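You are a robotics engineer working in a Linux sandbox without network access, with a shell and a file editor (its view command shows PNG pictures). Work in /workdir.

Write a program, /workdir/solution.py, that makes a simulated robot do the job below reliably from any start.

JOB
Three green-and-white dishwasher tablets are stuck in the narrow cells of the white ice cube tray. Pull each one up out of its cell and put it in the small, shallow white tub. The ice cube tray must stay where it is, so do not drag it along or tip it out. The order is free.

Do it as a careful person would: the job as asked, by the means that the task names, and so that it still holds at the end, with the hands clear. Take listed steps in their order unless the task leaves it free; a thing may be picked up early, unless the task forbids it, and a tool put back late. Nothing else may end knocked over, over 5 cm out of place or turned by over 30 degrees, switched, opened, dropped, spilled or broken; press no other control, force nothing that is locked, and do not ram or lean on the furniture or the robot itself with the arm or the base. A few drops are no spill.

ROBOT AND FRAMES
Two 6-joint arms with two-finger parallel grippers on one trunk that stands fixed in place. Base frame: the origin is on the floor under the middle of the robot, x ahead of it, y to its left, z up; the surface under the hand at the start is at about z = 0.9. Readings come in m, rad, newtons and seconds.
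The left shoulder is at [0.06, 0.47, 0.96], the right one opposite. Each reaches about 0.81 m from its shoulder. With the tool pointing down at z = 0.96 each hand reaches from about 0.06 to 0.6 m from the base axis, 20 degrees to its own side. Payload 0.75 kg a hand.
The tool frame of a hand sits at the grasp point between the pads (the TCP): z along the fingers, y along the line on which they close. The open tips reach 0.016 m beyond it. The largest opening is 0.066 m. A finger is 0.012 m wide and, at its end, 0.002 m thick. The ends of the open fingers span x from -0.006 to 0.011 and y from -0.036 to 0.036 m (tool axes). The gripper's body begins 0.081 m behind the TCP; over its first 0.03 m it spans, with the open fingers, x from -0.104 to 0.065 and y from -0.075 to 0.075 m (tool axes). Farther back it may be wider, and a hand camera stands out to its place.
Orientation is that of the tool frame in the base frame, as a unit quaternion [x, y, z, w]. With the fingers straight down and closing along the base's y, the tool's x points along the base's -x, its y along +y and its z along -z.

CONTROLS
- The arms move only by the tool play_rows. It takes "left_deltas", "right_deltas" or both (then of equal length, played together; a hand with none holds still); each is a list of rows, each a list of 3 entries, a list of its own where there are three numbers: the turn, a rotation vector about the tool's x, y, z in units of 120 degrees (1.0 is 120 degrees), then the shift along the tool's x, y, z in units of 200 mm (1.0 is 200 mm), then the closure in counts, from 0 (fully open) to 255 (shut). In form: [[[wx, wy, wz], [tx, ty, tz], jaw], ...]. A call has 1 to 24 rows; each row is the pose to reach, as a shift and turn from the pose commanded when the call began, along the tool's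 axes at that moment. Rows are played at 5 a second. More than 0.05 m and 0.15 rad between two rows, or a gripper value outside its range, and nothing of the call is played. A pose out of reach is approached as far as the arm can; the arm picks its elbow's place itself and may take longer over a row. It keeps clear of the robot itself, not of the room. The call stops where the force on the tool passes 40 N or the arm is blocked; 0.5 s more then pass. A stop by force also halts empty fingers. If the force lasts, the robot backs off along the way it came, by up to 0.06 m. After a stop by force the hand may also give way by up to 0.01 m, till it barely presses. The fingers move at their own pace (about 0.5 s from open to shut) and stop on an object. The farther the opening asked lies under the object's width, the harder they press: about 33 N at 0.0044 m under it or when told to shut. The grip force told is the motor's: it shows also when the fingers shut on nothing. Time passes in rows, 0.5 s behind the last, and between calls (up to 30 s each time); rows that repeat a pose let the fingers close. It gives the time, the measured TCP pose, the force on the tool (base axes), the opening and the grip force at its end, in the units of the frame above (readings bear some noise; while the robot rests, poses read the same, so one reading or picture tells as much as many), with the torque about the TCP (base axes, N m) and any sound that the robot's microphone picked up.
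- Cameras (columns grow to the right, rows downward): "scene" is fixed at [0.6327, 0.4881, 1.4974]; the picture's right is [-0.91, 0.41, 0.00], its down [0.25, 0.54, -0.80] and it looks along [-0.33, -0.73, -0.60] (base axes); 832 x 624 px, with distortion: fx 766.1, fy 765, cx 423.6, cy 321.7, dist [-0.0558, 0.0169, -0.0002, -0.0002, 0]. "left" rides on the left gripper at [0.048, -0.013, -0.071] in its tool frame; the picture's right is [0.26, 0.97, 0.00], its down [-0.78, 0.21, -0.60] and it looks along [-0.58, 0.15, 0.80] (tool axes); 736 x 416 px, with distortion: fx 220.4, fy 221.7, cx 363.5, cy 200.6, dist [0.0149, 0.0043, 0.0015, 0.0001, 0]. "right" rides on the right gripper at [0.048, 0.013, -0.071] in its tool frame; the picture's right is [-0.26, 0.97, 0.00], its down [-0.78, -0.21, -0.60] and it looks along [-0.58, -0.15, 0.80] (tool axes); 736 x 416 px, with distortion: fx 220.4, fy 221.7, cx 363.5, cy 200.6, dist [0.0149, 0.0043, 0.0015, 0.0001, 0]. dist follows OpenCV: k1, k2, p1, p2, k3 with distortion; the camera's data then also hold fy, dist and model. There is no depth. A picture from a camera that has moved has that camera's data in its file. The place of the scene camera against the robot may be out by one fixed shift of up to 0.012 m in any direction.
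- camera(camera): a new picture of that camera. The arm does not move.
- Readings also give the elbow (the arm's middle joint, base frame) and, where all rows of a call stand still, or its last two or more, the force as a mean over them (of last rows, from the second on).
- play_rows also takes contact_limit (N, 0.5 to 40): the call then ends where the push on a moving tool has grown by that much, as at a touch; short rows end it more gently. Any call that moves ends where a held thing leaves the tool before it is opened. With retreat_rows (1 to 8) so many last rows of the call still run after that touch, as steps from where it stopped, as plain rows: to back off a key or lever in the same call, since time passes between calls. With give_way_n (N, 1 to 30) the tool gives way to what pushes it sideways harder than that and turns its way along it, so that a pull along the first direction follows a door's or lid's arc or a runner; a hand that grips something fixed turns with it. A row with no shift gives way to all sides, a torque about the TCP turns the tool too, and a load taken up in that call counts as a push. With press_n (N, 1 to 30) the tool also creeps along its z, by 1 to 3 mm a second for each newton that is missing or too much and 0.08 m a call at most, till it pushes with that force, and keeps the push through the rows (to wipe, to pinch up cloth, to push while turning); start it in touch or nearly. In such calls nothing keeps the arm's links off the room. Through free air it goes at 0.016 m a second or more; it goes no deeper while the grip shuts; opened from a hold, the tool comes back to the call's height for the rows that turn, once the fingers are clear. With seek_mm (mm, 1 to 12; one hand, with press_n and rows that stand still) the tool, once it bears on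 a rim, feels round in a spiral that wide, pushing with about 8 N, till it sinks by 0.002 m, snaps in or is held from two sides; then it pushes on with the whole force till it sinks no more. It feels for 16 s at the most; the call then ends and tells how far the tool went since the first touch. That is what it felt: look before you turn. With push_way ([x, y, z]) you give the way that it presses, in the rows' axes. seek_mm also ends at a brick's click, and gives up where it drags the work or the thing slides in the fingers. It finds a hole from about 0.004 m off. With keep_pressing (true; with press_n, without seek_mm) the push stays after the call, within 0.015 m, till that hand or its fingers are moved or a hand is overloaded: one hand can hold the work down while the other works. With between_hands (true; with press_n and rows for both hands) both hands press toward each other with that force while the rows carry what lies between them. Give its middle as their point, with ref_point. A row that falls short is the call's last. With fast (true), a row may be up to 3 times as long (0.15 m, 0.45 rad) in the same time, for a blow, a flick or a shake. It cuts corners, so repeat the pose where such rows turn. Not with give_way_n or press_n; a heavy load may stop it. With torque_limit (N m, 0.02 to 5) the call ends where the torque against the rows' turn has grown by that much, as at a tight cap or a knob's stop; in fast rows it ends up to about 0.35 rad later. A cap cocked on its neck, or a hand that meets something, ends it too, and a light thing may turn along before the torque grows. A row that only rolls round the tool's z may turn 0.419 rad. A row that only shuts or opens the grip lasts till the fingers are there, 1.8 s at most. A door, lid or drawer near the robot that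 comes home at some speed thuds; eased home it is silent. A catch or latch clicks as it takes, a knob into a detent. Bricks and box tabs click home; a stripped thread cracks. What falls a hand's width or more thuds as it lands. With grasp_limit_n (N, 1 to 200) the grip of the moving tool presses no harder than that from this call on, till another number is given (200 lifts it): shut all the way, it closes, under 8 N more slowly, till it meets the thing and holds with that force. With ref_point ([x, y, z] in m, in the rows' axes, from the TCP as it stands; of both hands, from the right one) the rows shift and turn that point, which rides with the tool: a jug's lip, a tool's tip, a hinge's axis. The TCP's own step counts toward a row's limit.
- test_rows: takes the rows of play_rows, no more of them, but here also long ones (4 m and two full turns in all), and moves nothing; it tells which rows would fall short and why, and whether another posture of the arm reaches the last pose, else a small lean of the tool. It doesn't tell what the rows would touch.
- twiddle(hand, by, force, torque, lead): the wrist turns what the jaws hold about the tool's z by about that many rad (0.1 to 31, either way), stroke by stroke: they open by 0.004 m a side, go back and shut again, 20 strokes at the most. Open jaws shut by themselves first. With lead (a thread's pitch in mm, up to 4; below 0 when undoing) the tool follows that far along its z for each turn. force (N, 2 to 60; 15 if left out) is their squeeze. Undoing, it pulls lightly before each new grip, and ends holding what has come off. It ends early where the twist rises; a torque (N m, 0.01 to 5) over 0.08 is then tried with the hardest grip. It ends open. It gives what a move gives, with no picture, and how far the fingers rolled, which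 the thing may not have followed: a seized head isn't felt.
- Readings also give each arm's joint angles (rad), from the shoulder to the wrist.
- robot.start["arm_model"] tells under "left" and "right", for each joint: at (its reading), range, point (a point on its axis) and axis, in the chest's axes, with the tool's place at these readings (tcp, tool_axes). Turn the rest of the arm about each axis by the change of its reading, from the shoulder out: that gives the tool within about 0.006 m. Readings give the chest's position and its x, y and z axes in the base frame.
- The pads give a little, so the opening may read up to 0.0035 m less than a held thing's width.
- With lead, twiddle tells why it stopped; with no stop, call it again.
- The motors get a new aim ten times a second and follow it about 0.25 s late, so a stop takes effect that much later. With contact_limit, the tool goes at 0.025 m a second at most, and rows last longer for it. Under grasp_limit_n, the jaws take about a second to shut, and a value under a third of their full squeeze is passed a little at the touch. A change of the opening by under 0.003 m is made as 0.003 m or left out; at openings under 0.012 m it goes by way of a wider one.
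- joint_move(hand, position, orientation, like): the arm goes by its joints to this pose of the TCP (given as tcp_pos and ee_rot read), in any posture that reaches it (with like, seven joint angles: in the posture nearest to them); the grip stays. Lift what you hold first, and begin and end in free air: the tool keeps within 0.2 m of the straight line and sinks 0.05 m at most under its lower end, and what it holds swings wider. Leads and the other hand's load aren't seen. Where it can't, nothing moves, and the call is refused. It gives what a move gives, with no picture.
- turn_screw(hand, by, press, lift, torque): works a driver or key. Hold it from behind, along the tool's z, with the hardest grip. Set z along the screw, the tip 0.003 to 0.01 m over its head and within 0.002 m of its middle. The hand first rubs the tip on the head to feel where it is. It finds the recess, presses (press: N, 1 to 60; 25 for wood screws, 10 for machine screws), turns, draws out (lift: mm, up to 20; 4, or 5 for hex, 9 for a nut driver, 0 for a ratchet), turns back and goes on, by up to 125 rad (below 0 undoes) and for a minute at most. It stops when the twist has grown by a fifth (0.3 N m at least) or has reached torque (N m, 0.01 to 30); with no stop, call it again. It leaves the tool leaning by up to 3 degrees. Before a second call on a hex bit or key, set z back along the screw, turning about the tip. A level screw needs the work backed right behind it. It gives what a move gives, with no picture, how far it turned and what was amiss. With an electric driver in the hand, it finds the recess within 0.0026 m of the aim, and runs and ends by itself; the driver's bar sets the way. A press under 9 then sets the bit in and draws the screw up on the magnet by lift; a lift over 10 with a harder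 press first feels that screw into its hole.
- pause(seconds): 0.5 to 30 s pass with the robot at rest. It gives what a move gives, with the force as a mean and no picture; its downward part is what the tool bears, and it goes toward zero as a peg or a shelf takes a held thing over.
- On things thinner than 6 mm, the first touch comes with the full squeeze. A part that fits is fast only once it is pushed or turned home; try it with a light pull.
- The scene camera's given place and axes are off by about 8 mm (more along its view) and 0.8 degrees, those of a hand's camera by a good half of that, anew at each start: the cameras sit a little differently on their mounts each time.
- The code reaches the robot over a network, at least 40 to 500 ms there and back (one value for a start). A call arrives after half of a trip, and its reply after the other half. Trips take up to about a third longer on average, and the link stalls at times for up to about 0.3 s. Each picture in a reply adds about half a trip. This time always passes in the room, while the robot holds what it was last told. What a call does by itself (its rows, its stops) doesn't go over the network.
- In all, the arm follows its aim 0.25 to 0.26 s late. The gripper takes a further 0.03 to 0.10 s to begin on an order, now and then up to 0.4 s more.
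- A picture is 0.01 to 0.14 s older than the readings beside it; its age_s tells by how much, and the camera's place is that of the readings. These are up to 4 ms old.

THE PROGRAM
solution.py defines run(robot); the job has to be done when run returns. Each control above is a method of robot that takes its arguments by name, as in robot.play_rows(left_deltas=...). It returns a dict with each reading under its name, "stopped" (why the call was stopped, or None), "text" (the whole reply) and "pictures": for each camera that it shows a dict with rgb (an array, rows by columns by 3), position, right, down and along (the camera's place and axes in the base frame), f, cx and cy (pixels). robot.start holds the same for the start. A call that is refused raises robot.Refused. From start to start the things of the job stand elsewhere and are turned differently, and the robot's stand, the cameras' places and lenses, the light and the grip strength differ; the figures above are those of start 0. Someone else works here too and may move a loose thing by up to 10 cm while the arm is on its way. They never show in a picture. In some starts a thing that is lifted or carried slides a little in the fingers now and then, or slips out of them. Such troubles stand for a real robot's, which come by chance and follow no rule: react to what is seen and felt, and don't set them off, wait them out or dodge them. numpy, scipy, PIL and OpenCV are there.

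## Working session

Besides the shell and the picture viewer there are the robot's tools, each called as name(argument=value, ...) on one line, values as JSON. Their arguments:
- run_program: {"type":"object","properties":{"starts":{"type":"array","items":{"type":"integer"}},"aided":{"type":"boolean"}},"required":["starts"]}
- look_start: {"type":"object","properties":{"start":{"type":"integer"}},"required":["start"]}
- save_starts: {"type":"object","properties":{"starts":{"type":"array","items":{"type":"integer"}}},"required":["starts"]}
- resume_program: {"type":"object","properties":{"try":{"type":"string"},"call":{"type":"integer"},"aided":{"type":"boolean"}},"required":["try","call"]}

Start 0 reads:
clock: 0.0
left_tcp_pos: [0.2871, 0.0452, 1.1196]
left_ee_rot: [0.001, 1.0, 0.007, -0.004]
left_wrist_force: [1.3, -0.2, 0.9]
left_ft_torque: [0.06, 0.01, -0.01]
left_gripper_width: 0.066
left_finger_force: 0.0
left_joint angles: [1.08, 0.648, 0.0, 0.379, 0.0, 2.133, 1.077]
left_elbow: [0.168, 0.2689, 1.1631]
right_tcp_pos: [0.2824, -0.2143, 1.1223]
right_ee_rot: [-0.001, 1.0, -0.003, -0.003]
right_wrist_force: [-0.2, -0.5, 0.6]
right_ft_torque: [0.0, -0.04, -0.03]
right_gripper_width: 0.066
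right_finger_force: 0.1
right_joint angles: [0.855, -0.044, 0.0, 1.414, 0.0, 1.78, 0.853]
right_elbow: [0.091, -0.4351, 1.262]
chest position: [-0.0001, 0.0, 0.9598]
chest axes: [[1.0, -0.0002, 0.0], [0.0002, 1.0, 0.0], [0.0, 0.0, 1.0]]
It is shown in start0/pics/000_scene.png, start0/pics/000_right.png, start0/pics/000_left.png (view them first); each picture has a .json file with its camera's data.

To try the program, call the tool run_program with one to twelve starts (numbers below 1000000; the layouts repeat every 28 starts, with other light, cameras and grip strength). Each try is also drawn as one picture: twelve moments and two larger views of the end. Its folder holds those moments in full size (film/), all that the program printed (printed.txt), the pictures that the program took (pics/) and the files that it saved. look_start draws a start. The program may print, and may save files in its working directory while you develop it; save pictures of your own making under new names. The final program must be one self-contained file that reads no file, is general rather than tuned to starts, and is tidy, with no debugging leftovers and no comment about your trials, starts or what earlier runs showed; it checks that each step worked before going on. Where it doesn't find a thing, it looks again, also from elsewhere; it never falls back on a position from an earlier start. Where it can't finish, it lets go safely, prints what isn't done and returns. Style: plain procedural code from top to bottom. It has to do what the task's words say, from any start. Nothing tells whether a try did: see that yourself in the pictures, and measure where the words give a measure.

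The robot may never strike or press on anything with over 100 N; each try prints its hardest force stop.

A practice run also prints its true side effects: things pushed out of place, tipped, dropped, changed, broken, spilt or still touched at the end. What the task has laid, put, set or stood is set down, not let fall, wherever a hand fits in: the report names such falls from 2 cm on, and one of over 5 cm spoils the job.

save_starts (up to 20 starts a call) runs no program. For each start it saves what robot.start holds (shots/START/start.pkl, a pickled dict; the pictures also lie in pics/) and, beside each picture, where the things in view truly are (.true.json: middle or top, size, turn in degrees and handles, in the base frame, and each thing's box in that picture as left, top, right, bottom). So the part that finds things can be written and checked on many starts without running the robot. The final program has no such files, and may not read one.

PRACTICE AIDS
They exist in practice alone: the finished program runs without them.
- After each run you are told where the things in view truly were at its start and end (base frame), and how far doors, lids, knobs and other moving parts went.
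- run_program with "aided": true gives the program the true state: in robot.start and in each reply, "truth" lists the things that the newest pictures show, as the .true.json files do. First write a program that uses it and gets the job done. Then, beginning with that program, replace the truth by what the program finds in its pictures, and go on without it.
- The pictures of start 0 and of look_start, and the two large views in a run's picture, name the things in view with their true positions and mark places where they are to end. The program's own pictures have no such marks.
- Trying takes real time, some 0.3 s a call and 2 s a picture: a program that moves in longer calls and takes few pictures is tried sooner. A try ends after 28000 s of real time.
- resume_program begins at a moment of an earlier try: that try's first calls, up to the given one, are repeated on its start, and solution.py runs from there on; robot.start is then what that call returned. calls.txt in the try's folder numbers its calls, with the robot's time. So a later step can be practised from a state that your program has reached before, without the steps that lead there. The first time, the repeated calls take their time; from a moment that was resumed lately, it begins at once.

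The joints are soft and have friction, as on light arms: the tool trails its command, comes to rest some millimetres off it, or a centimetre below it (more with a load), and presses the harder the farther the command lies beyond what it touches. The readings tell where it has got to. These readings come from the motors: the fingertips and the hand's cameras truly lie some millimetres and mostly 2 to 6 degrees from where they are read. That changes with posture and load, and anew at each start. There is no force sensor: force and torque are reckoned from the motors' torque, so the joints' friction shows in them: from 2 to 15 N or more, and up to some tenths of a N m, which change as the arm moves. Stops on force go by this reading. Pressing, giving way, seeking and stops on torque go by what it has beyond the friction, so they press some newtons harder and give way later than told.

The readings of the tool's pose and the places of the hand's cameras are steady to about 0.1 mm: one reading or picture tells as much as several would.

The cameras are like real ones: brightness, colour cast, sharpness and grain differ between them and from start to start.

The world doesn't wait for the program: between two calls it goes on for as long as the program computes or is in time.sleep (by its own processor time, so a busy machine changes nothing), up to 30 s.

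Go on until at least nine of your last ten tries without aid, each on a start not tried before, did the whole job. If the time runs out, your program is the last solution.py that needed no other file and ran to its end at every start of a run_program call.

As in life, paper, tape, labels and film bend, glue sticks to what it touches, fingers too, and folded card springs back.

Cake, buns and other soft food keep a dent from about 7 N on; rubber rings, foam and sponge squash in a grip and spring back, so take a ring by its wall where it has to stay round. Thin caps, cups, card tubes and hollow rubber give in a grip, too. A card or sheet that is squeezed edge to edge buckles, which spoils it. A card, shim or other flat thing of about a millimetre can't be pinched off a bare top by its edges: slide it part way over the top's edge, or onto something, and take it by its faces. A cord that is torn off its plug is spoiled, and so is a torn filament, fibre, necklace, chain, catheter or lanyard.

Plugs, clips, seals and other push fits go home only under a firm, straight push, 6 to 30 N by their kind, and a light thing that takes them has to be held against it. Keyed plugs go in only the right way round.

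```bash
cd /workdir; ls -laR . | head -50; cat start0/pics/*.json; nproc; free -g; python3 -c "import cv2, scipy, numpy; print(cv2.__version__, scipy.__version__, numpy.__version__)"; pip list 2>/dev/null
```

```text
.:
total 16
drwxr-xr-x  4 agent agent 4096 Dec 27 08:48 .
drwxr-xr-x 22 root  root  4096 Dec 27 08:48 ..
drwxr-xr-x  2 agent agent 4096 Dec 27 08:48 pics
drwxr-xr-x  3 agent agent 4096 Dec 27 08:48 start0

./pics:
total 8
drwxr-xr-x 2 agent agent 4096 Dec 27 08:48 .
drwxr-xr-x 4 agent agent 4096 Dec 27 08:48 ..

./start0:
total 12
drwxr-xr-x 3 agent agent 4096 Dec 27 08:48 .
drwxr-xr-x 4 agent agent 4096 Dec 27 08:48 ..
drwxr-xr-x 2 agent agent 4096 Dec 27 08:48 pics

./start0/pics:
total 1468
drwxr-xr-x 2 agent agent   4096 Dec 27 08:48 .
drwxr-xr-x 3 agent agent   4096 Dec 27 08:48 ..
-rw-r--r-- 1 agent agent    274 Jan  1  1970 000_left.json
-rw-r--r-- 1 agent agent 387293 Jan  1  1970 000_left.png
-rw-r--r-- 1 agent agent    277 Jan  1  1970 000_right.json
-rw-r--r-- 1 agent agent 395118 Jan  1  1970 000_right.png
-rw-r--r-- 1 agent agent    276 Jan  1  1970 000_scene.json
-rw-r--r-- 1 agent agent 694899 Jan  1  1970 000_scene.png
{"position": [0.2408, 0.0314, 1.1908], "right": [-0.254, 0.9671, 0.0158], "down": [0.7797, 0.1951, 0.5949], "along": [0.5722, 0.1635, -0.8037], "f": 220.4, "cx": 363.5, "cy": 200.6, "fy": 221.7, "dist": [0.0149, 0.0043, 0.0015, 0.0001, 0], "model": "radial", "age_s": 0.115}{"position": [0.2347, -0.2004, 1.1921], "right": [0.2546, 0.967, -0.0078], "down": [0.7789, -0.2003, 0.5943], "along": [0.5731, -0.1574, -0.8041], "f": 220.4, "cx": 363.5, "cy": 200.6, "fy": 221.7, "dist": [0.0149, 0.0043, 0.0015, 0.0001, 0], "model": "radial", "age_s": 0.101}{"position": [0.6327, 0.4881, 1.4974], "right": [-0.9107, 0.413, 0.0], "down": [0.2464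, 0.5432, -0.8026], "along": [-0.3315, -0.731, -0.5965], "f": 766.1, "cx": 423.6, "cy": 321.7, "fy": 765.0, "dist": [-0.0558, 0.0169, -0.0002, -0.0002, 0], "model": "radial", "age_s": 0.102}2
               total        used        free      shared  buff/cache   available
Mem:               3           0           3           0           0           3
Swap:              0           0           0
4.12.0 1.16.1 2.3.5
```

View /workdir/start0/pics/000_scene.png

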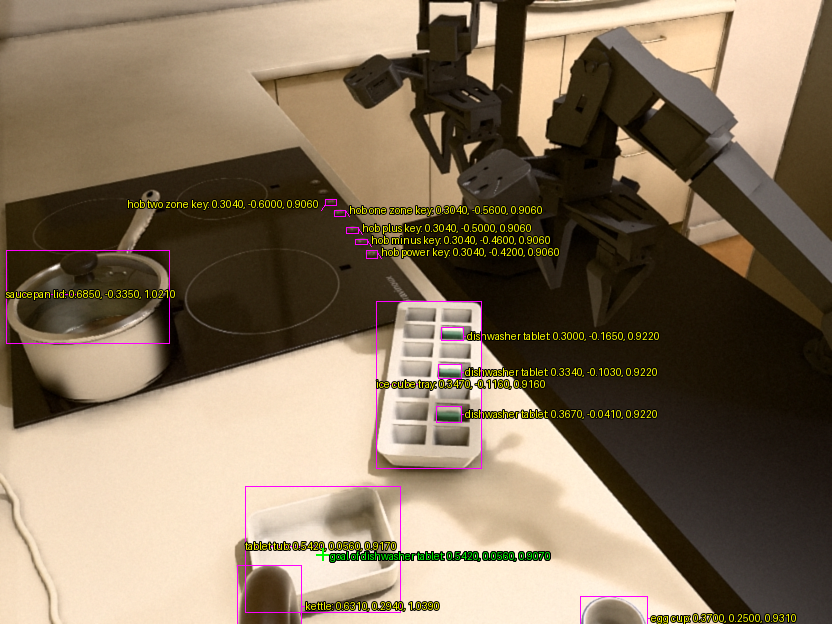

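View /workdir/start0/pics/000_left.png

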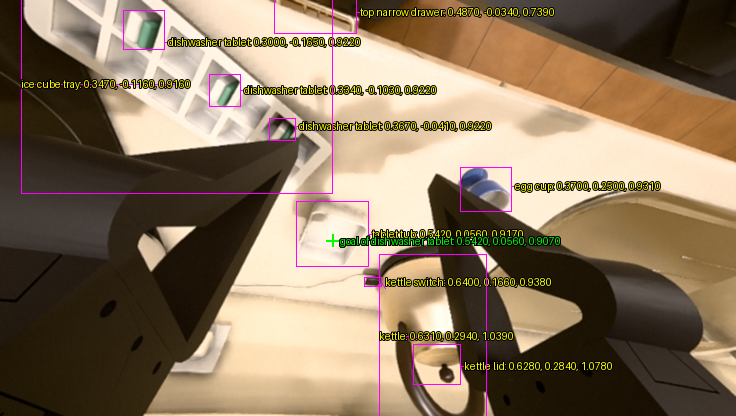

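View /workdir/start0/pics/000_right.png

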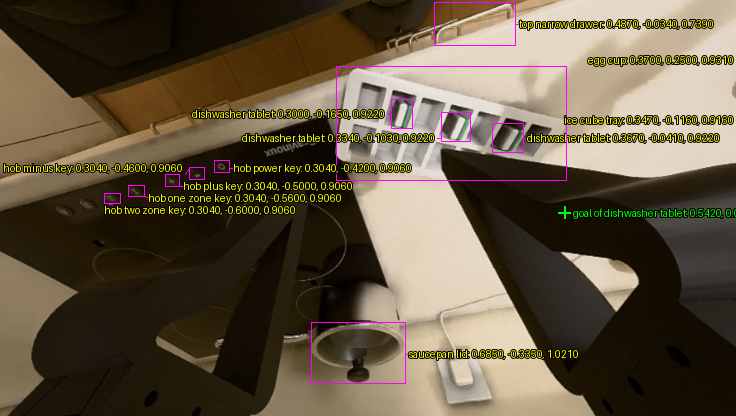

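save_starts(starts=[0,1,2,3,4,5,6,7,8,9,10,11,12,13])

```text
shots/0: start.pkl, pics/000_scene.true.json, pics/000_right.true.json, pics/000_left.true.json
shots/1: start.pkl, pics/000_scene.true.json, pics/000_right.true.json, pics/000_left.true.json
shots/2: start.pkl, pics/000_scene.true.json, pics/000_right.true.json, pics/000_left.true.json
shots/3: start.pkl, pics/000_scene.true.json, pics/000_right.true.json, pics/000_left.true.json
shots/4: start.pkl, pics/000_scene.true.json, pics/000_right.true.json, pics/000_left.true.json
shots/5: start.pkl, pics/000_scene.true.json, pics/000_right.true.json, pics/000_left.true.json
shots/6: start.pkl, pics/000_scene.true.json, pics/000_right.true.json, pics/000_left.true.json
shots/7: start.pkl, pics/000_scene.true.json, pics/000_right.true.json, pics/000_left.true.json
shots/8: start.pkl, pics/000_scene.true.json, pics/000_right.true.json, pics/000_left.true.json
shots/9: start.pkl, pics/000_scene.true.json, pics/000_right.true.json, pics/000_left.true.json
shots/10: start.pkl, pics/000_scene.true.json, pics/000_right.true.json, pics/000_left.true.json
shots/11: start.pkl, pics/000_scene.true.json, pics/000_right.true.json, pics/000_left.true.json
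shots/12: start.pkl, pics/000_scene.true.json, pics/000_right.true.json, pics/000_left.true.json
shots/13: start.pkl, pics/000_scene.true.json, pics/000_right.true.json, pics/000_left.true.json
```

save_starts(starts=[14,15,16,17,18,19,20,21,22,23,24,25,26,27])

```text
shots/14: start.pkl, pics/000_scene.true.json, pics/000_right.true.json, pics/000_left.true.json
shots/15: start.pkl, pics/000_scene.true.json, pics/000_right.true.json, pics/000_left.true.json
shots/16: start.pkl, pics/000_scene.true.json, pics/000_right.true.json, pics/000_left.true.json
shots/17: start.pkl, pics/000_scene.true.json, pics/000_right.true.json, pics/000_left.true.json
shots/18: start.pkl, pics/000_scene.true.json, pics/000_right.true.json, pics/000_left.true.json
shots/19: start.pkl, pics/000_scene.true.json, pics/000_right.true.json, pics/000_left.true.json
shots/20: start.pkl, pics/000_scene.true.json, pics/000_right.true.json, pics/000_left.true.json
shots/21: start.pkl, pics/000_scene.true.json, pics/000_right.true.json, pics/000_left.true.json
shots/22: start.pkl, pics/000_scene.true.json, pics/000_right.true.json, pics/000_left.true.json
shots/23: start.pkl, pics/000_scene.true.json, pics/000_right.true.json, pics/000_left.true.json
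shots/24: start.pkl, pics/000_scene.true.json, pics/000_right.true.json, pics/000_left.true.json
shots/25: start.pkl, pics/000_scene.true.json, pics/000_right.true.json, pics/000_left.true.json
shots/26: start.pkl, pics/000_scene.true.json, pics/000_right.true.json, pics/000_left.true.json
shots/27: start.pkl, pics/000_scene.true.json, pics/000_right.true.json, pics/000_left.true.json
```

```bash
cd /workdir; ls -R shots/0; cat shots/0/pics/000_scene.true.json; python3 -c "
import pickle
s=pickle.load(open('shots/0/start.pkl','rb'))
for k,v in s.items():
    if k=='pictures':
        for c,p in v.items(): print(c,{kk:(vv if kk!='rgb' else vv.shape) for kk,vv in p.items()})
    else: print(k,v)
"
```

```text
shots/0:
pics
start.pkl

shots/0/pics:
000_left.json
000_left.png
000_left.true.json
000_right.json
000_right.png
000_right.true.json
000_scene.json
000_scene.png
000_scene.true.json
{"time_s": 0.0, "things": [{"name": "dishwasher tablet", "centre": [0.367, -0.041, 0.922], "size": [0.036, 0.026, 0.015], "yaw": -103.0, "tilt": 90, "foot_top_z": [0.904, 0.94], "box": [436, 406, 461, 422]}, {"name": "tablet tub", "centre": [0.542, 0.056, 0.917], "size": [0.125, 0.1, 0.035], "yaw": -7.0, "tilt": 0, "foot_top_z": [0.9, 0.935], "box": [245, 486, 400, 612]}, {"name": "dishwasher tablet", "centre": [0.334, -0.103, 0.922], "size": [0.036, 0.026, 0.015], "yaw": -103.0, "tilt": 90, "foot_top_z": [0.904, 0.94], "box": [438, 364, 461, 378]}, {"name": "dishwasher tablet", "centre": [0.3, -0.165, 0.922], "size": [0.036, 0.026, 0.015], "yaw": -68.0, "tilt": 90, "foot_top_z": [0.904, 0.94], "box": [441, 327, 463, 340]}, {"name": "ice cube tray", "centre": [0.347, -0.116, 0.916], "size": [0.27, 0.105, 0.032], "yaw": -118.0, "tilt": 0, "foot_top_z": [0.9, 0.932], "box": [376, 301, 481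, 468]}, {"name": "egg cup", "centre": [0.37, 0.25, 0.931], "size": [0.05, 0.05, 0.062], "yaw": -90.0, "tilt": 0, "foot_top_z": [0.9, 0.962], "box": [580, 596, 647, 647]}, {"name": "hob power key", "centre": [0.304, -0.42, 0.906], "handles": [[0.304, -0.42, 0.908]], "moves": "slides", "axis": [0.0, 0.0, -1.0], "now": -0.0, "shut_open": [0.0, 0.002], "box": [366, 250, 377, 258]}, {"name": "hob minus key", "centre": [0.304, -0.46, 0.906], "handles": [[0.304, -0.46, 0.908]], "moves": "slides", "axis": [0.0, 0.0, -1.0], "now": -0.0, "shut_open": [0.0, 0.002], "box": [355, 239, 367, 244]}, {"name": "hob plus key", "centre": [0.304, -0.5, 0.906], "handles": [[0.304, -0.5, 0.908]], "moves": "slides", "axis": [0.0, 0.0, -1.0], "now": -0.0, "shut_open": [0.0, 0.002], "box": [346, 227, 358, 233]}, {"name": "hob one zone key", "centre": [0.304, -0.56, 0.906], "handles": [[0.304, -0.56, 0.908]], "moves": "slides", "axis": [0.0, 0.0, -1.0], "now": -0.0, "shut_open": [0.0, 0.002], "box": [334, 210, 345, 216]}, {"name": "kettle switch", "centre": [0.64, 0.166, 0.938], "handles": [[0.641, 0.161, 0.942]], "moves": "turns", "axis": [0.99, 0.1, 0.0], "pivot": [0.636, 0.204, 0.938], "now": -0.0, "shut_open": [0.0, 14.0]}, {"name": "kettle lid", "centre": [0.628, 0.284, 1.078], "size": [0.098, 0.098, 0.044], "yaw": -104.0, "tilt": 0, "foot_top_z": [1.056, 1.1]}, {"name": "kettle", "centre": [0.631, 0.294, 1.039], "size": [0.226, 0.2, 0.247], "yaw": -104.0, "tilt": 0, "foot_top_z": [0.916, 1.163], "handles": [[0.626, 0.276, 1.148]], "box": [237, 565, 301, 648]}, {"name": "top narrow drawer", "centre": [0.487, -0.034, 0.739], "handles": [[0.237, -0.034, 0.809]], "moves": "slides", "axis": [-1.0, 0.0, 0.0], "now": 0.0, "shut_open": [0.0, 0.4]}, {"name": "saucepan lid", "centre": [0.685, -0.335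, 1.021], "size": [0.18, 0.18, 0.058], "yaw": -115.0, "tilt": 0, "foot_top_z": [0.992, 1.051], "handles": [[0.685, -0.335, 1.044]], "box": [6, 250, 169, 343]}, {"name": "hob two zone key", "centre": [0.304, -0.6, 0.906], "handles": [[0.304, -0.6, 0.908]], "moves": "slides", "axis": [0.0, 0.0, -1.0], "now": -0.0, "shut_open": [0.0, 0.002], "box": [325, 199, 336, 205]}]}stopped None
text clock: 0.0
left_tcp_pos: [0.2871, 0.0452, 1.1196]
left_ee_rot: [0.001, 1.0, 0.007, -0.004]
left_wrist_force: [1.3, -0.2, 0.9]
left_ft_torque: [0.06, 0.01, -0.01]
left_gripper_width: 0.066
left_finger_force: 0.0
left_joint angles: [1.08, 0.648, 0.0, 0.379, 0.0, 2.133, 1.077]
left_elbow: [0.168, 0.2689, 1.1631]
right_tcp_pos: [0.2824, -0.2143, 1.1223]
right_ee_rot: [-0.001, 1.0, -0.003, -0.003]
right_wrist_force: [-0.2, -0.5, 0.6]
right_ft_torque: [0.0, -0.04, -0.03]
right_gripper_width: 0.066
right_finger_force: 0.1
right_joint angles: [0.855, -0.044, 0.0, 1.414, 0.0, 1.78, 0.853]
right_elbow: [0.091, -0.4351, 1.262]
chest position: [-0.0001, 0.0, 0.9598]
chest axes: [[1.0, -0.0002, 0.0], [0.0002, 1.0, 0.0], [0.0, 0.0, 1.0]]
clock 0.0
left_tcp_pos [0.2871, 0.0452, 1.1196]
left_ee_rot [0.001, 1.0, 0.007, -0.004]
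left_wrist_force [1.3, -0.2, 0.9]
left_ft_torque [0.06, 0.01, -0.01]
left_gripper_width 0.066
left_finger_force 0.0
left_joint angles [1.08, 0.648, 0.0, 0.379, 0.0, 2.133, 1.077]
left_elbow [0.168, 0.2689, 1.1631]
right_tcp_pos [0.2824, -0.2143, 1.1223]
right_ee_rot [-0.001, 1.0, -0.003, -0.003]
right_wrist_force [-0.2, -0.5, 0.6]
right_ft_torque [0.0, -0.04, -0.03]
right_gripper_width 0.066
right_finger_force 0.1
right_joint angles [0.855, -0.044, 0.0, 1.414, 0.0, 1.78, 0.853]
right_elbow [0.091, -0.4351, 1.262]
chest position [-0.0001, 0.0, 0.9598]
chest axes [[1.0, -0.0002, 0.0], [0.0002, 1.0, 0.0], [0.0, 0.0, 1.0]]
scene {'position': array([0.6327, 0.4881, 1.4974]), 'right': array([-0.9107,  0.413 ,  0.    ]), 'down': array([ 0.2464,  0.5432, -0.8026]), 'along': array([-0.3315, -0.731 , -0.5965]), 'f': 766.1, 'cx': 423.6, 'cy': 321.7, 'fy': 765.0, 'dist': array([-0.0558,  0.0169, -0.0002, -0.0002,  0.    ]), 'model': 'radial', 'age_s': 0.102, 'rgb': (624, 832, 3)}
right {'position': array([ 0.2347, -0.2004,  1.1921]), 'right': array([ 0.2546,  0.967 , -0.0078]), 'down': array([ 0.7789, -0.2003,  0.5943]), 'along': array([ 0.5731, -0.1574, -0.8041]), 'f': 220.4, 'cx': 363.5, 'cy': 200.6, 'fy': 221.7, 'dist': array([0.0149, 0.0043, 0.0015, 0.0001, 0.    ]), 'model': 'radial', 'age_s': 0.101, 'rgb': (416, 736, 3)}
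left {'position': array([0.2408, 0.0314, 1.1908]), 'right': array([-0.254 ,  0.9671,  0.0158]), 'down': array([0.7797, 0.1951, 0.5949]), 'along': array([ 0.5722,  0.1635, -0.8037]), 'f': 220.4, 'cx': 363.5, 'cy': 200.6, 'fy': 221.7, 'dist': array([0.0149, 0.0043, 0.0015, 0.0001, 0.    ]), 'model': 'radial', 'age_s': 0.115, 'rgb': (416, 736, 3)}
arm_model {'left': {'at': [1.07966, 0.64717, 0.0, 0.37786, 0.0007, 2.13244, 1.07757], 'range': [[-3.05433, 3.05433], [-1.81514, 1.22173], [0.0, 0.0], [0.03491, 3.10669], [-3.05433, 3.05433], [-1.8326, 2.19911], [-3.05433, 3.05433]], 'point': [[0.06, 0.47, -0.0481], [0.06, 0.47, 0.0], [0.06, 0.47, 0.0], [0.1677, 0.2686, 0.2035], [0.2483, 0.1179, 0.3073], [0.2887, 0.0425, 0.3592], [0.2878, 0.044, 0.2544]], 'axis': [[0.0, 0.0, -1.0], [0.8818, 0.4717, 0.0], [0.0, 0.0, 0.0], [0.8818, 0.4717, 0.0], [-0.4032, 0.7537, -0.5191], [0.882, 0.4713, -0.0007], [0.0081, -0.0137, 0.9999]], 'slides': [False, False, False, False, False, False, False], 'tcp': [0.2871, 0.0453, 0.1595], 'tool_axes': [[-1.0, 0.0016, 0.0073], [0.0017, 0.9999, 0.0137], [-0.0073, 0.0137, -0.9999]]}, 'right': {'at': [0.85591, -0.04276, 0.0, 1.41337, 0.0, 1.78093, 0.85329], 'range': [[-3.05433, 3.05433], [-1.81514, 1.22173], [0.0, 0.0], [0.03491, 3.10669], [-3.05433, 3.05433], [-1.8326, 2.19911], [-3.05433, 3.05433]], 'point': [[0.06, -0.47, -0.048], [0.06, -0.47, 0.0], [0.06, -0.47, 0.0], [0.0906, -0.4348, 0.3023], [0.2191, -0.2867, 0.342], [0.2833, -0.2127, 0.3619], [0.2827, -0.2135, 0.2572]], 'axis': [[0.0, 0.0, 1.0], [-0.7551, 0.6556, 0.0], [0.0, 0.0, 0.0], [-0.7551, 0.6556, 0.0], [0.6425, 0.7401, 0.1989], [-0.7551, 0.6556, -0.0001], [-0.0064, -0.0075, -1.0]], 'slides': [False, False, False, False, False, False, False], 'tcp': [0.2821, -0.2142, 0.1622], 'tool_axes': [[-1.0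, -0.0017, 0.0056], [-0.0018, 1.0, -0.0075], [-0.0056, -0.0075, -1.0]]}}
```

```bash
cd /workdir; cat > summ.py <<'E'
import pickle, json, numpy as np, cv2
for i in range(28):
    s=pickle.load(open(f'shots/{i}/start.pkl','rb'))
    th={}
    for c in ['scene','left','right']:
        for t in json.load(open(f'shots/{i}/pics/000_{c}.true.json'))['things']:
            th[(t['name'],tuple(t['centre']))]=t
    print('==',i,s['left_tcp_pos'],s['right_tcp_pos'],s['scene']['position'], s['scene']['f'], s['left']['f'])
    tray=[t for t in th.values() if t['name']=='ice cube tray'][0]
    a=np.radians(tray['yaw']);R=np.array([[np.cos(a),np.sin(a)],[-np.sin(a),np.cos(a)]])
    for t in th.values():
        if t['name'] in('dishwasher tablet',):
            print('   tab',t['centre'],t['size'],t['yaw'],t['tilt'],t['foot_top_z'],'in tray',(R@(np.array(t['centre'][:2])-tray['centre'][:2])).round(4),(t['yaw']-tray['yaw']+90)%180-90)
        elif t['name'] in('ice cube tray','tablet tub'):
            print('  ',t['name'],t['centre'],t['size'],t['yaw'],t['foot_top_z'])
    print('   others',[(t['name'],t['centre'],t.get('size')) for t in th.values() if t['name'] not in('ice cube tray','tablet tub','dishwasher tablet') and 'size' in t])
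for k in range(0,28,6):
    ims=[]
    for i in range(k,k+6):
        im=cv2.imread(f'shots/{i%28}/pics/000_scene.png'); im=cv2.resize(im,(666,500),interpolation=cv2.INTER_AREA)
        cv2.putText(im,str(i),(10,30),0,1,(0,0,255),2); ims.append(im)
    cv2.imwrite(f'pics/scenes{k}.png',np.vstack([np.hstack(ims[:3]),np.hstack(ims[3:])]))
E
python3 summ.py > summ.txt; grep -v others summ.txt
```

```text
Traceback (most recent call last):
  File "/workdir/summ.py", line 8, in <module>
    print('==',i,s['left_tcp_pos'],s['right_tcp_pos'],s['scene']['position'], s['scene']['f'], s['left']['f'])
                                                      ~^^^^^^^^^
KeyError: 'scene'
```

```bash
cd /workdir; sed -i "s/s\['scene'\]/s['pictures']['scene']/g; s/s\['left'\]/s['pictures']['left']/g" summ.py; python3 summ.py > summ.txt; grep -v others summ.txt
```

```text
== 0 [0.2871, 0.0452, 1.1196] [0.2824, -0.2143, 1.1223] [0.6327 0.4881 1.4974] 766.1 220.4
   tab [0.367, -0.041, 0.922] [0.036, 0.026, 0.015] -103.0 90 [0.904, 0.94] in tray [-0.0756 -0.0176] 15.0
   tablet tub [0.542, 0.056, 0.917] [0.125, 0.1, 0.035] -7.0 [0.9, 0.935]
   tab [0.334, -0.103, 0.922] [0.036, 0.026, 0.015] -103.0 90 [0.904, 0.94] in tray [-0.0054 -0.0176] 15.0
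   tab [0.3, -0.165, 0.922] [0.036, 0.026, 0.015] -68.0 90 [0.904, 0.94] in tray [ 0.0653 -0.0185] 50.0
   ice cube tray [0.347, -0.116, 0.916] [0.27, 0.105, 0.032] -118.0 [0.9, 0.932]
== 1 [0.3004, 0.4704, 1.1584] [0.2734, -0.2262, 1.1462] [0.7096 0.6614 1.684 ] 802.6 220.4
   tab [0.424, -0.157, 0.922] [0.036, 0.026, 0.015] 82.0 90 [0.904, 0.94] in tray [-0.0754 -0.0186] -26.0
   tablet tub [0.581, -0.115, 0.917] [0.125, 0.1, 0.035] 42.0 [0.9, 0.935]
   tab [0.402, -0.091, 0.922] [0.036, 0.026, 0.015] 82.0 90 [0.904, 0.94] in tray [-0.0059 -0.0181] -26.0
   tab [0.38, -0.023, 0.922] [0.036, 0.026, 0.015] 79.0 90 [0.904, 0.94] in tray [ 0.0656 -0.0182] -29.0
   ice cube tray [0.383, -0.091, 0.916] [0.27, 0.105, 0.032] 108.0 [0.9, 0.932]
== 2 [0.2837, 0.0621, 1.1195] [0.2612, -0.1261, 1.1217] [ 0.2231 -0.6059  1.556 ] 802.6 220.4
   tab [0.325, -0.108, 0.922] [0.036, 0.026, 0.015] 8.0 90 [0.904, 0.94] in tray [-0.0753 -0.0185] -38.0
   tablet tub [0.563, -0.029, 0.917] [0.125, 0.1, 0.035] -86.0 [0.9, 0.935]
   tab [0.374, -0.057, 0.922] [0.036, 0.026, 0.015] -14.0 90 [0.904, 0.94] in tray [-0.0046 -0.0183] -60.0
   tab [0.422, -0.007, 0.922] [0.036, 0.026, 0.015] 8.0 90 [0.904, 0.94] in tray [ 0.0647 -0.0181] -38.0
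   ice cube tray [0.364, -0.041, 0.916] [0.27, 0.105, 0.032] 46.0 [0.9, 0.932]
== 3 [0.2801, 0.0766, 1.1209] [0.3071, -0.1757, 1.1218] [0.3446 0.5473 1.5246] 802.6 220.4
   tab [0.308, -0.134, 0.922] [0.036, 0.026, 0.015] 22.0 90 [0.904, 0.94] in tray [-0.0753 -0.0189] -32.0
   tablet tub [0.541, -0.072, 0.917] [0.125, 0.1, 0.035] -174.0 [0.9, 0.935]
   tab [0.35, -0.075, 0.922] [0.036, 0.026, 0.015] 29.0 90 [0.904, 0.94] in tray [-0.0029 -0.0182] -25.0
   tab [0.39, -0.021, 0.922] [0.036, 0.026, 0.015] 21.0 90 [0.904, 0.94] in tray [ 0.0643 -0.0188] -33.0
   ice cube tray [0.337, -0.062, 0.916] [0.27, 0.105, 0.032] 54.0 [0.9, 0.932]
== 4 [0.2665, 0.1156, 1.1518] [0.3124, -0.1669, 1.1214] [0.5691 0.5655 1.5527] 802.6 220.4
   tab [0.388, 0.062, 0.922] [0.036, 0.026, 0.015] -121.0 90 [0.904, 0.94] in tray [-0.076  -0.0173] -27.0
   tablet tub [0.586, -0.096, 0.917] [0.125, 0.1, 0.035] -156.0 [0.9, 0.935]
   tab [0.383, -0.008, 0.922] [0.036, 0.026, 0.015] -121.0 90 [0.904, 0.94] in tray [-0.0058 -0.0174] -27.0
   tab [0.377, -0.079, 0.922] [0.036, 0.026, 0.015] -124.0 90 [0.904, 0.94] in tray [ 0.0654 -0.0185] -30.0
   ice cube tray [0.4, -0.015, 0.916] [0.27, 0.105, 0.032] -94.0 [0.9, 0.932]
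== 5 [0.2791, 0.0808, 1.1205] [0.2625, -0.1242, 1.1216] [0.3178 0.5186 1.5879] 781.6 220.4
   tab [0.37, -0.112, 0.922] [0.036, 0.026, 0.015] 58.0 90 [0.904, 0.94] in tray [-0.0751 -0.0176] -50.0
   tablet tub [0.567, 0.024, 0.917] [0.125, 0.1, 0.035] -32.0 [0.9, 0.935]
   tab [0.349, -0.046, 0.922] [0.036, 0.026, 0.015] 58.0 90 [0.904, 0.94] in tray [-0.0059 -0.0181] -50.0
   tab [0.328, 0.022, 0.922] [0.036, 0.026, 0.015] 59.0 90 [0.904, 0.94] in tray [ 0.0653 -0.0191] -49.0
   ice cube tray [0.33, -0.046, 0.916] [0.27, 0.105, 0.032] 108.0 [0.9, 0.932]
== 6 [0.2853, 0.0537, 1.1198] [0.2942, -0.1973, 1.1496] [0.6474 0.2722 1.6729] 746.5 220.4
   tab [0.303, -0.009, 0.922] [0.036, 0.026, 0.015] -114.0 90 [0.904, 0.94] in tray [-0.076 -0.017] -27.0
   tablet tub [0.543, -0.006, 0.917] [0.125, 0.1, 0.035] 165.0 [0.9, 0.935]
   tab [0.306, -0.079, 0.922] [0.036, 0.026, 0.015] -114.0 90 [0.904, 0.94] in tray [-0.0059 -0.0177] -27.0
   tab [0.309, -0.15, 0.922] [0.036, 0.026, 0.015] -117.0 90 [0.904, 0.94] in tray [ 0.0651 -0.0184] -30.0
   ice cube tray [0.324, -0.084, 0.916] [0.27, 0.105, 0.032] -87.0 [0.9, 0.932]
== 7 [0.2809, 0.0754, 1.1205] [0.3103, -0.1709, 1.1447] [0.7198 0.3433 1.6818] 802.6 220.4
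   tab [0.317, 0.036, 0.922] [0.036, 0.026, 0.015] -92.0 90 [0.904, 0.94] in tray [-0.0758 -0.0177] -26.0
   tablet tub [0.569, -0.098, 0.917] [0.125, 0.1, 0.035] 157.0 [0.9, 0.935]
   tab [0.345, -0.028, 0.922] [0.036, 0.026, 0.015] -92.0 90 [0.904, 0.94] in tray [-0.0059 -0.0182] -26.0
   tab [0.374, -0.093, 0.922] [0.036, 0.026, 0.015] -95.0 90 [0.904, 0.94] in tray [ 0.0653 -0.0181] -29.0
   ice cube tray [0.364, -0.026, 0.916] [0.27, 0.105, 0.032] -66.0 [0.9, 0.932]
== 8 [0.2768, 0.0875, 1.1211] [0.311, -0.1698, 1.1216] [0.6769 0.4481 1.5836] 802.6 220.4
   tab [0.421, -0.08, 0.922] [0.036, 0.026, 0.015] 96.0 90 [0.904, 0.94] in tray [-0.0763 -0.0177] -46.0
   tablet tub [0.577, 0.03, 0.917] [0.125, 0.1, 0.035] 16.0 [0.9, 0.935]
   tab [0.365, -0.036, 0.922] [0.036, 0.026, 0.015] 96.0 90 [0.904, 0.94] in tray [-0.005  -0.0179] -46.0
   tab [0.31, 0.008, 0.922] [0.036, 0.026, 0.015] 112.0 90 [0.904, 0.94] in tray [ 0.0654 -0.0187] -30.0
   ice cube tray [0.35, -0.047, 0.916] [0.27, 0.105, 0.032] 142.0 [0.9, 0.932]
== 9 [0.2649, 0.1189, 1.1215] [0.3031, -0.1835, 1.1216] [0.5238 0.7211 1.7972] 802.6 220.4
   tab [0.415, -0.136, 0.922] [0.036, 0.026, 0.015] 65.0 90 [0.904, 0.94] in tray [-0.0753 -0.0177] -26.0
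   tablet tub [0.543, 0.035, 0.917] [0.125, 0.1, 0.035] 1.0 [0.9, 0.935]
   tab [0.414, -0.066, 0.922] [0.036, 0.026, 0.015] 65.0 90 [0.904, 0.94] in tray [-0.0053 -0.0179] -26.0
   tab [0.413, 0.005, 0.922] [0.036, 0.026, 0.015] 62.0 90 [0.904, 0.94] in tray [ 0.0657 -0.0181] -29.0
   ice cube tray [0.396, -0.061, 0.916] [0.27, 0.105, 0.032] 91.0 [0.9, 0.932]
== 10 [0.2767, 0.0886, 1.1432] [0.26, -0.1273, 1.121] [0.2018 0.5928 1.457 ] 802.6 220.4
   tab [0.408, -0.092, 0.922] [0.036, 0.026, 0.015] 78.0 90 [0.904, 0.94] in tray [-0.0757 -0.0182] -26.0
   tablet tub [0.588, 0.066, 0.917] [0.125, 0.1, 0.035] -98.0 [0.9, 0.935]
   tab [0.391, -0.024, 0.922] [0.036, 0.026, 0.015] 78.0 90 [0.904, 0.94] in tray [-0.0056 -0.0182] -26.0
   tab [0.373, 0.045, 0.922] [0.036, 0.026, 0.015] 75.0 90 [0.904, 0.94] in tray [ 0.0657 -0.0174] -29.0
   ice cube tray [0.372, -0.023, 0.916] [0.27, 0.105, 0.032] 104.0 [0.9, 0.932]
== 11 [0.2775, 0.0854, 1.1203] [0.3099, -0.172, 1.1463] [0.3405 0.4749 1.643 ] 780.5 220.4
   tab [0.377, -0.092, 0.922] [0.036, 0.026, 0.015] 63.0 90 [0.904, 0.94] in tray [-0.0748 -0.0181] -51.0
   tablet tub [0.565, -0.015, 0.917] [0.125, 0.1, 0.035] 180.0 [0.9, 0.935]
   tab [0.348, -0.028, 0.922] [0.036, 0.026, 0.015] 64.0 90 [0.904, 0.94] in tray [-0.0046 -0.0177] -50.0
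   tab [0.319, 0.036, 0.922] [0.036, 0.026, 0.015] 67.0 90 [0.904, 0.94] in tray [ 0.0657 -0.0172] -47.0
   ice cube tray [0.33, -0.031, 0.916] [0.27, 0.105, 0.032] 114.0 [0.9, 0.932]
== 12 [0.2688, 0.1084, 1.1212] [0.2617, -0.1254, 1.1214] [ 0.3056 -0.6586  1.5233] 802.6 220.4
   tab [0.423, -0.069, 0.922] [0.036, 0.026, 0.015] 110.0 90 [0.904, 0.94] in tray [-0.0758 -0.0175] -39.0
   tablet tub [0.589, 0.018, 0.917] [0.125, 0.1, 0.035] -94.0 [0.9, 0.935]
   tab [0.363, -0.032, 0.922] [0.036, 0.026, 0.015] 110.0 90 [0.904, 0.94] in tray [-0.0053 -0.0184] -39.0
   tab [0.302, 0.004, 0.922] [0.036, 0.026, 0.015] 122.0 90 [0.904, 0.94] in tray [ 0.0655 -0.0178] -27.0
   ice cube tray [0.349, -0.045, 0.916] [0.27, 0.105, 0.032] 149.0 [0.9, 0.932]
== 13 [0.27, 0.1065, 1.1208] [0.2955, -0.1953, 1.1223] [0.5812 0.4082 1.6355] 802.6 220.4
   tab [0.384, -0.004, 0.922] [0.036, 0.026, 0.015] -115.0 90 [0.904, 0.94] in tray [-0.0764 -0.0191] 13.0
   tablet tub [0.556, 0.013, 0.917] [0.125, 0.1, 0.035] -178.0 [0.9, 0.935]
   tab [0.341, -0.061, 0.922] [0.036, 0.026, 0.015] -115.0 90 [0.904, 0.94] in tray [-0.005  -0.0179] 13.0
   tab [0.298, -0.116, 0.922] [0.036, 0.026, 0.015] -120.0 90 [0.904, 0.94] in tray [ 0.0648 -0.0179] 8.0
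   ice cube tray [0.352, -0.076, 0.916] [0.27, 0.105, 0.032] -128.0 [0.9, 0.932]
== 14 [0.3002, 0.47, 1.1578] [0.3001, -0.2916, 1.1599] [0.5519 0.5204 1.7695] 652.6 220.4
   tab [0.276, -0.156, 0.922] [0.036, 0.026, 0.015] -13.0 90 [0.904, 0.94] in tray [-0.0735 -0.0162] -20.0
   tablet tub [0.59, -0.039, 0.917] [0.125, 0.1, 0.035] 69.0 [0.9, 0.935]
   tab [0.344, -0.15, 0.922] [0.036, 0.026, 0.015] -5.0 90 [0.904, 0.94] in tray [-0.0053 -0.0185] -12.0
   tab [0.414, -0.141, 0.922] [0.036, 0.026, 0.015] -5.0 90 [0.904, 0.94] in tray [ 0.0653 -0.0181] -12.0
   ice cube tray [0.347, -0.131, 0.916] [0.27, 0.105, 0.032] 7.0 [0.9, 0.932]
== 15 [0.2736, 0.0985, 1.1211] [0.2629, -0.1227, 1.1213] [0.3558 0.7239 1.9133] 802.6 220.4
   tab [0.384, -0.062, 0.922] [0.036, 0.026, 0.015] 59.0 90 [0.904, 0.94] in tray [-0.0757 -0.0177] -26.0
   tablet tub [0.539, -0.079, 0.917] [0.125, 0.1, 0.035] 86.0 [0.9, 0.935]
   tab [0.39, 0.008, 0.922] [0.036, 0.026, 0.015] 58.0 90 [0.904, 0.94] in tray [-0.0055 -0.0175] -27.0
   tab [0.397, 0.078, 0.922] [0.036, 0.026, 0.015] 56.0 90 [0.904, 0.94] in tray [ 0.0649 -0.0184] -29.0
   ice cube tray [0.373, 0.015, 0.916] [0.27, 0.105, 0.032] 85.0 [0.9, 0.932]
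== 16 [0.277, 0.0871, 1.1211] [0.3004, -0.1882, 1.122] [0.601  0.3557 1.655 ] 802.6 220.4
   tab [0.353, -0.141, 0.922] [0.036, 0.026, 0.015] 47.0 90 [0.904, 0.94] in tray [-0.0761 -0.018 ] -26.0
   tablet tub [0.548, 0.039, 0.917] [0.125, 0.1, 0.035] 149.0 [0.9, 0.935]
   tab [0.373, -0.074, 0.922] [0.036, 0.026, 0.015] 47.0 90 [0.904, 0.94] in tray [-0.0061 -0.0176] -26.0
   tab [0.395, -0.006, 0.922] [0.036, 0.026, 0.015] 44.0 90 [0.904, 0.94] in tray [ 0.0653 -0.0187] -29.0
   ice cube tray [0.358, -0.063, 0.916] [0.27, 0.105, 0.032] 73.0 [0.9, 0.932]
== 17 [0.2703, 0.1066, 1.1213] [0.2647, -0.1176, 1.1218] [ 0.2159 -0.4827  1.6274] 802.6 220.4
   tab [0.402, -0.136, 0.922] [0.036, 0.026, 0.015] 54.0 90 [0.904, 0.94] in tray [-0.0761 -0.0175] -26.0
   tablet tub [0.583, 0.047, 0.917] [0.125, 0.1, 0.035] 106.0 [0.9, 0.935]
   tab [0.415, -0.067, 0.922] [0.036, 0.026, 0.015] 53.0 90 [0.904, 0.94] in tray [-0.0059 -0.0183] -27.0
   tab [0.428, 0.003, 0.922] [0.036, 0.026, 0.015] 51.0 90 [0.904, 0.94] in tray [ 0.0653 -0.019 ] -29.0
   ice cube tray [0.398, -0.058, 0.916] [0.27, 0.105, 0.032] 80.0 [0.9, 0.932]
== 18 [0.2641, 0.121, 1.1218] [0.2778, -0.0846, 1.1206] [0.5739 0.5784 1.4575] 802.6 220.4
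   tab [0.361, -0.075, 0.922] [0.036, 0.026, 0.015] 67.0 90 [0.904, 0.94] in tray [-0.0764 -0.0167] -27.0
   tablet tub [0.537, 0.011, 0.917] [0.125, 0.1, 0.035] -93.0 [0.9, 0.935]
   tab [0.357, -0.005, 0.922] [0.036, 0.026, 0.015] 67.0 90 [0.904, 0.94] in tray [-0.0062 -0.0176] -27.0
   tab [0.353, 0.066, 0.922] [0.036, 0.026, 0.015] 64.0 90 [0.904, 0.94] in tray [ 0.0649 -0.0186] -30.0
   ice cube tray [0.339, 0.0, 0.916] [0.27, 0.105, 0.032] 94.0 [0.9, 0.932]
== 19 [0.2672, 0.1139, 1.1206] [0.2741, -0.0946, 1.1203] [0.6303 0.8415 1.8447] 802.6 220.4
   tab [0.278, 0.096, 0.922] [0.036, 0.026, 0.015] -25.0 90 [0.904, 0.94] in tray [-0.0744 -0.0179] 61.0
   tablet tub [0.581, -0.024, 0.917] [0.125, 0.1, 0.035] 119.0 [0.9, 0.935]
   tab [0.282, 0.027, 0.922] [0.036, 0.026, 0.015] -25.0 90 [0.904, 0.94] in tray [-0.0053 -0.0187] 61.0
   tab [0.29, -0.046, 0.922] [0.036, 0.026, 0.015] -27.0 90 [0.904, 0.94] in tray [ 0.0681 -0.0158] 59.0
   ice cube tray [0.301, 0.023, 0.916] [0.27, 0.105, 0.032] -86.0 [0.9, 0.932]
== 20 [0.2714, 0.1035, 1.121] [0.2599, -0.1298, 1.121] [ 0.239  -0.5382  1.5983] 802.6 220.4
   tab [0.423, -0.103, 0.922] [0.036, 0.026, 0.015] 80.0 90 [0.904, 0.94] in tray [-0.0758 -0.0178] -26.0
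   tablet tub [0.572, -0.024, 0.917] [0.125, 0.1, 0.035] 172.0 [0.9, 0.935]
   tab [0.404, -0.036, 0.922] [0.036, 0.026, 0.015] 80.0 90 [0.904, 0.94] in tray [-0.0062 -0.018 ] -26.0
   tab [0.385, 0.033, 0.922] [0.036, 0.026, 0.015] 77.0 90 [0.904, 0.94] in tray [ 0.0654 -0.0187] -29.0
   ice cube tray [0.385, -0.035, 0.916] [0.27, 0.105, 0.032] 106.0 [0.9, 0.932]
== 21 [0.2825, 0.0681, 1.1202] [0.2936, -0.1991, 1.1468] [0.6299 0.2698 1.6699] 784.5 220.4
   tab [0.389, -0.004, 0.922] [0.036, 0.026, 0.015] -115.0 90 [0.904, 0.94] in tray [-0.0753 -0.0177] -26.0
   tablet tub [0.552, 0.028, 0.917] [0.125, 0.1, 0.035] 3.0 [0.9, 0.935]
   tab [0.39, -0.074, 0.922] [0.036, 0.026, 0.015] -115.0 90 [0.904, 0.94] in tray [-0.0053 -0.0179] -26.0
   tab [0.391, -0.145, 0.922] [0.036, 0.026, 0.015] -118.0 90 [0.904, 0.94] in tray [ 0.0657 -0.0181] -29.0
   ice cube tray [0.408, -0.079, 0.916] [0.27, 0.105, 0.032] -89.0 [0.9, 0.932]
== 22 [0.2843, 0.0595, 1.1206] [0.3054, -0.1793, 1.1219] [0.6166 0.4021 1.607 ] 802.6 220.4
   tab [0.364, -0.122, 0.922] [0.036, 0.026, 0.015] 45.0 90 [0.904, 0.94] in tray [-0.0754 -0.0175] -26.0
   tablet tub [0.549, -0.022, 0.917] [0.125, 0.1, 0.035] 13.0 [0.9, 0.935]
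   tab [0.387, -0.056, 0.922] [0.036, 0.026, 0.015] 45.0 90 [0.904, 0.94] in tray [-0.0055 -0.0178] -26.0
   tab [0.411, 0.011, 0.922] [0.036, 0.026, 0.015] 42.0 90 [0.904, 0.94] in tray [ 0.0656 -0.0186] -29.0
   ice cube tray [0.372, -0.045, 0.916] [0.27, 0.105, 0.032] 71.0 [0.9, 0.932]
== 23 [0.3011, 0.1866, 1.1214] [0.2671, -0.1134, 1.1215] [0.3304 1.0353 1.6276] 802.6 220.4
   tab [0.445, 0.029, 0.922] [0.036, 0.026, 0.015] 163.0 90 [0.904, 0.94] in tray [-0.0747 -0.0194] -19.0
   tablet tub [0.603, 0.023, 0.917] [0.125, 0.1, 0.035] -84.0 [0.9, 0.935]
   tab [0.375, 0.025, 0.922] [0.036, 0.026, 0.015] 168.0 90 [0.904, 0.94] in tray [-0.0046 -0.0178] -14.0
   tab [0.305, 0.022, 0.922] [0.036, 0.026, 0.015] 163.0 90 [0.904, 0.94] in tray [ 0.0654 -0.0173] -19.0
   ice cube tray [0.371, 0.007, 0.916] [0.27, 0.105, 0.032] -178.0 [0.9, 0.932]
== 24 [0.2805, 0.0741, 1.1199] [0.3112, -0.1685, 1.1221] [0.698  0.2718 1.66  ] 802.6 220.4
   tab [0.357, -0.147, 0.922] [0.036, 0.026, 0.015] 41.0 90 [0.904, 0.94] in tray [-0.0763 -0.0168] -27.0
   tablet tub [0.563, -0.048, 0.917] [0.125, 0.1, 0.035] 156.0 [0.9, 0.935]
   tab [0.384, -0.082, 0.922] [0.036, 0.026, 0.015] 41.0 90 [0.904, 0.94] in tray [-0.0059 -0.0175] -27.0
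   tab [0.412, -0.017, 0.922] [0.036, 0.026, 0.015] 38.0 90 [0.904, 0.94] in tray [ 0.0649 -0.0191] -30.0
   ice cube tray [0.37, -0.07, 0.916] [0.27, 0.105, 0.032] 68.0 [0.9, 0.932]
== 25 [0.2792, 0.08, 1.1202] [0.2926, -0.2002, 1.1222] [0.5889 0.3339 1.692 ] 802.6 220.4
   tab [0.404, 0.015, 0.922] [0.036, 0.026, 0.015] -153.0 90 [0.904, 0.94] in tray [-0.0754 -0.018 ] -26.0
   tablet tub [0.582, -0.023, 0.917] [0.125, 0.1, 0.035] -1.0 [0.9, 0.935]
   tab [0.362, -0.041, 0.922] [0.036, 0.026, 0.015] -153.0 90 [0.904, 0.94] in tray [-0.0054 -0.0178] -26.0
   tab [0.319, -0.098, 0.922] [0.036, 0.026, 0.015] -156.0 90 [0.904, 0.94] in tray [ 0.066  -0.0179] -29.0
   ice cube tray [0.373, -0.056, 0.916] [0.27, 0.105, 0.032] -127.0 [0.9, 0.932]
== 26 [0.261, 0.1273, 1.147] [0.2754, -0.0909, 1.1208] [ 0.3568 -0.5739  1.5019] 802.6 220.4
   tab [0.342, -0.066, 0.922] [0.036, 0.026, 0.015] 58.0 90 [0.904, 0.94] in tray [-0.0756 -0.017 ] -26.0
   tablet tub [0.552, 0.118, 0.917] [0.125, 0.1, 0.035] 96.0 [0.9, 0.935]
   tab [0.35, 0.003, 0.922] [0.036, 0.026, 0.015] 58.0 90 [0.904, 0.94] in tray [-0.0062 -0.0177] -26.0
   tab [0.358, 0.074, 0.922] [0.036, 0.026, 0.015] 55.0 90 [0.904, 0.94] in tray [ 0.0653 -0.0183] -29.0
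   ice cube tray [0.333, 0.011, 0.916] [0.27, 0.105, 0.032] 84.0 [0.9, 0.932]
== 27 [0.2788, 0.0808, 1.1203] [0.2651, -0.1175, 1.1208] [0.3895 0.5007 1.6524] 802.6 220.4
   tab [0.33, 0.083, 0.922] [0.036, 0.026, 0.015] -120.0 90 [0.904, 0.94] in tray [-0.0762 -0.017 ] -27.0
   tablet tub [0.526, -0.047, 0.917] [0.125, 0.1, 0.035] -84.0 [0.9, 0.935]
   tab [0.326, 0.013, 0.922] [0.036, 0.026, 0.015] -120.0 90 [0.904, 0.94] in tray [-0.0061 -0.0173] -27.0
   tab [0.321, -0.058, 0.922] [0.036, 0.026, 0.015] -123.0 90 [0.904, 0.94] in tray [ 0.0651 -0.0186] -30.0
   ice cube tray [0.343, 0.006, 0.916] [0.27, 0.105, 0.032] -93.0 [0.9, 0.932]
```

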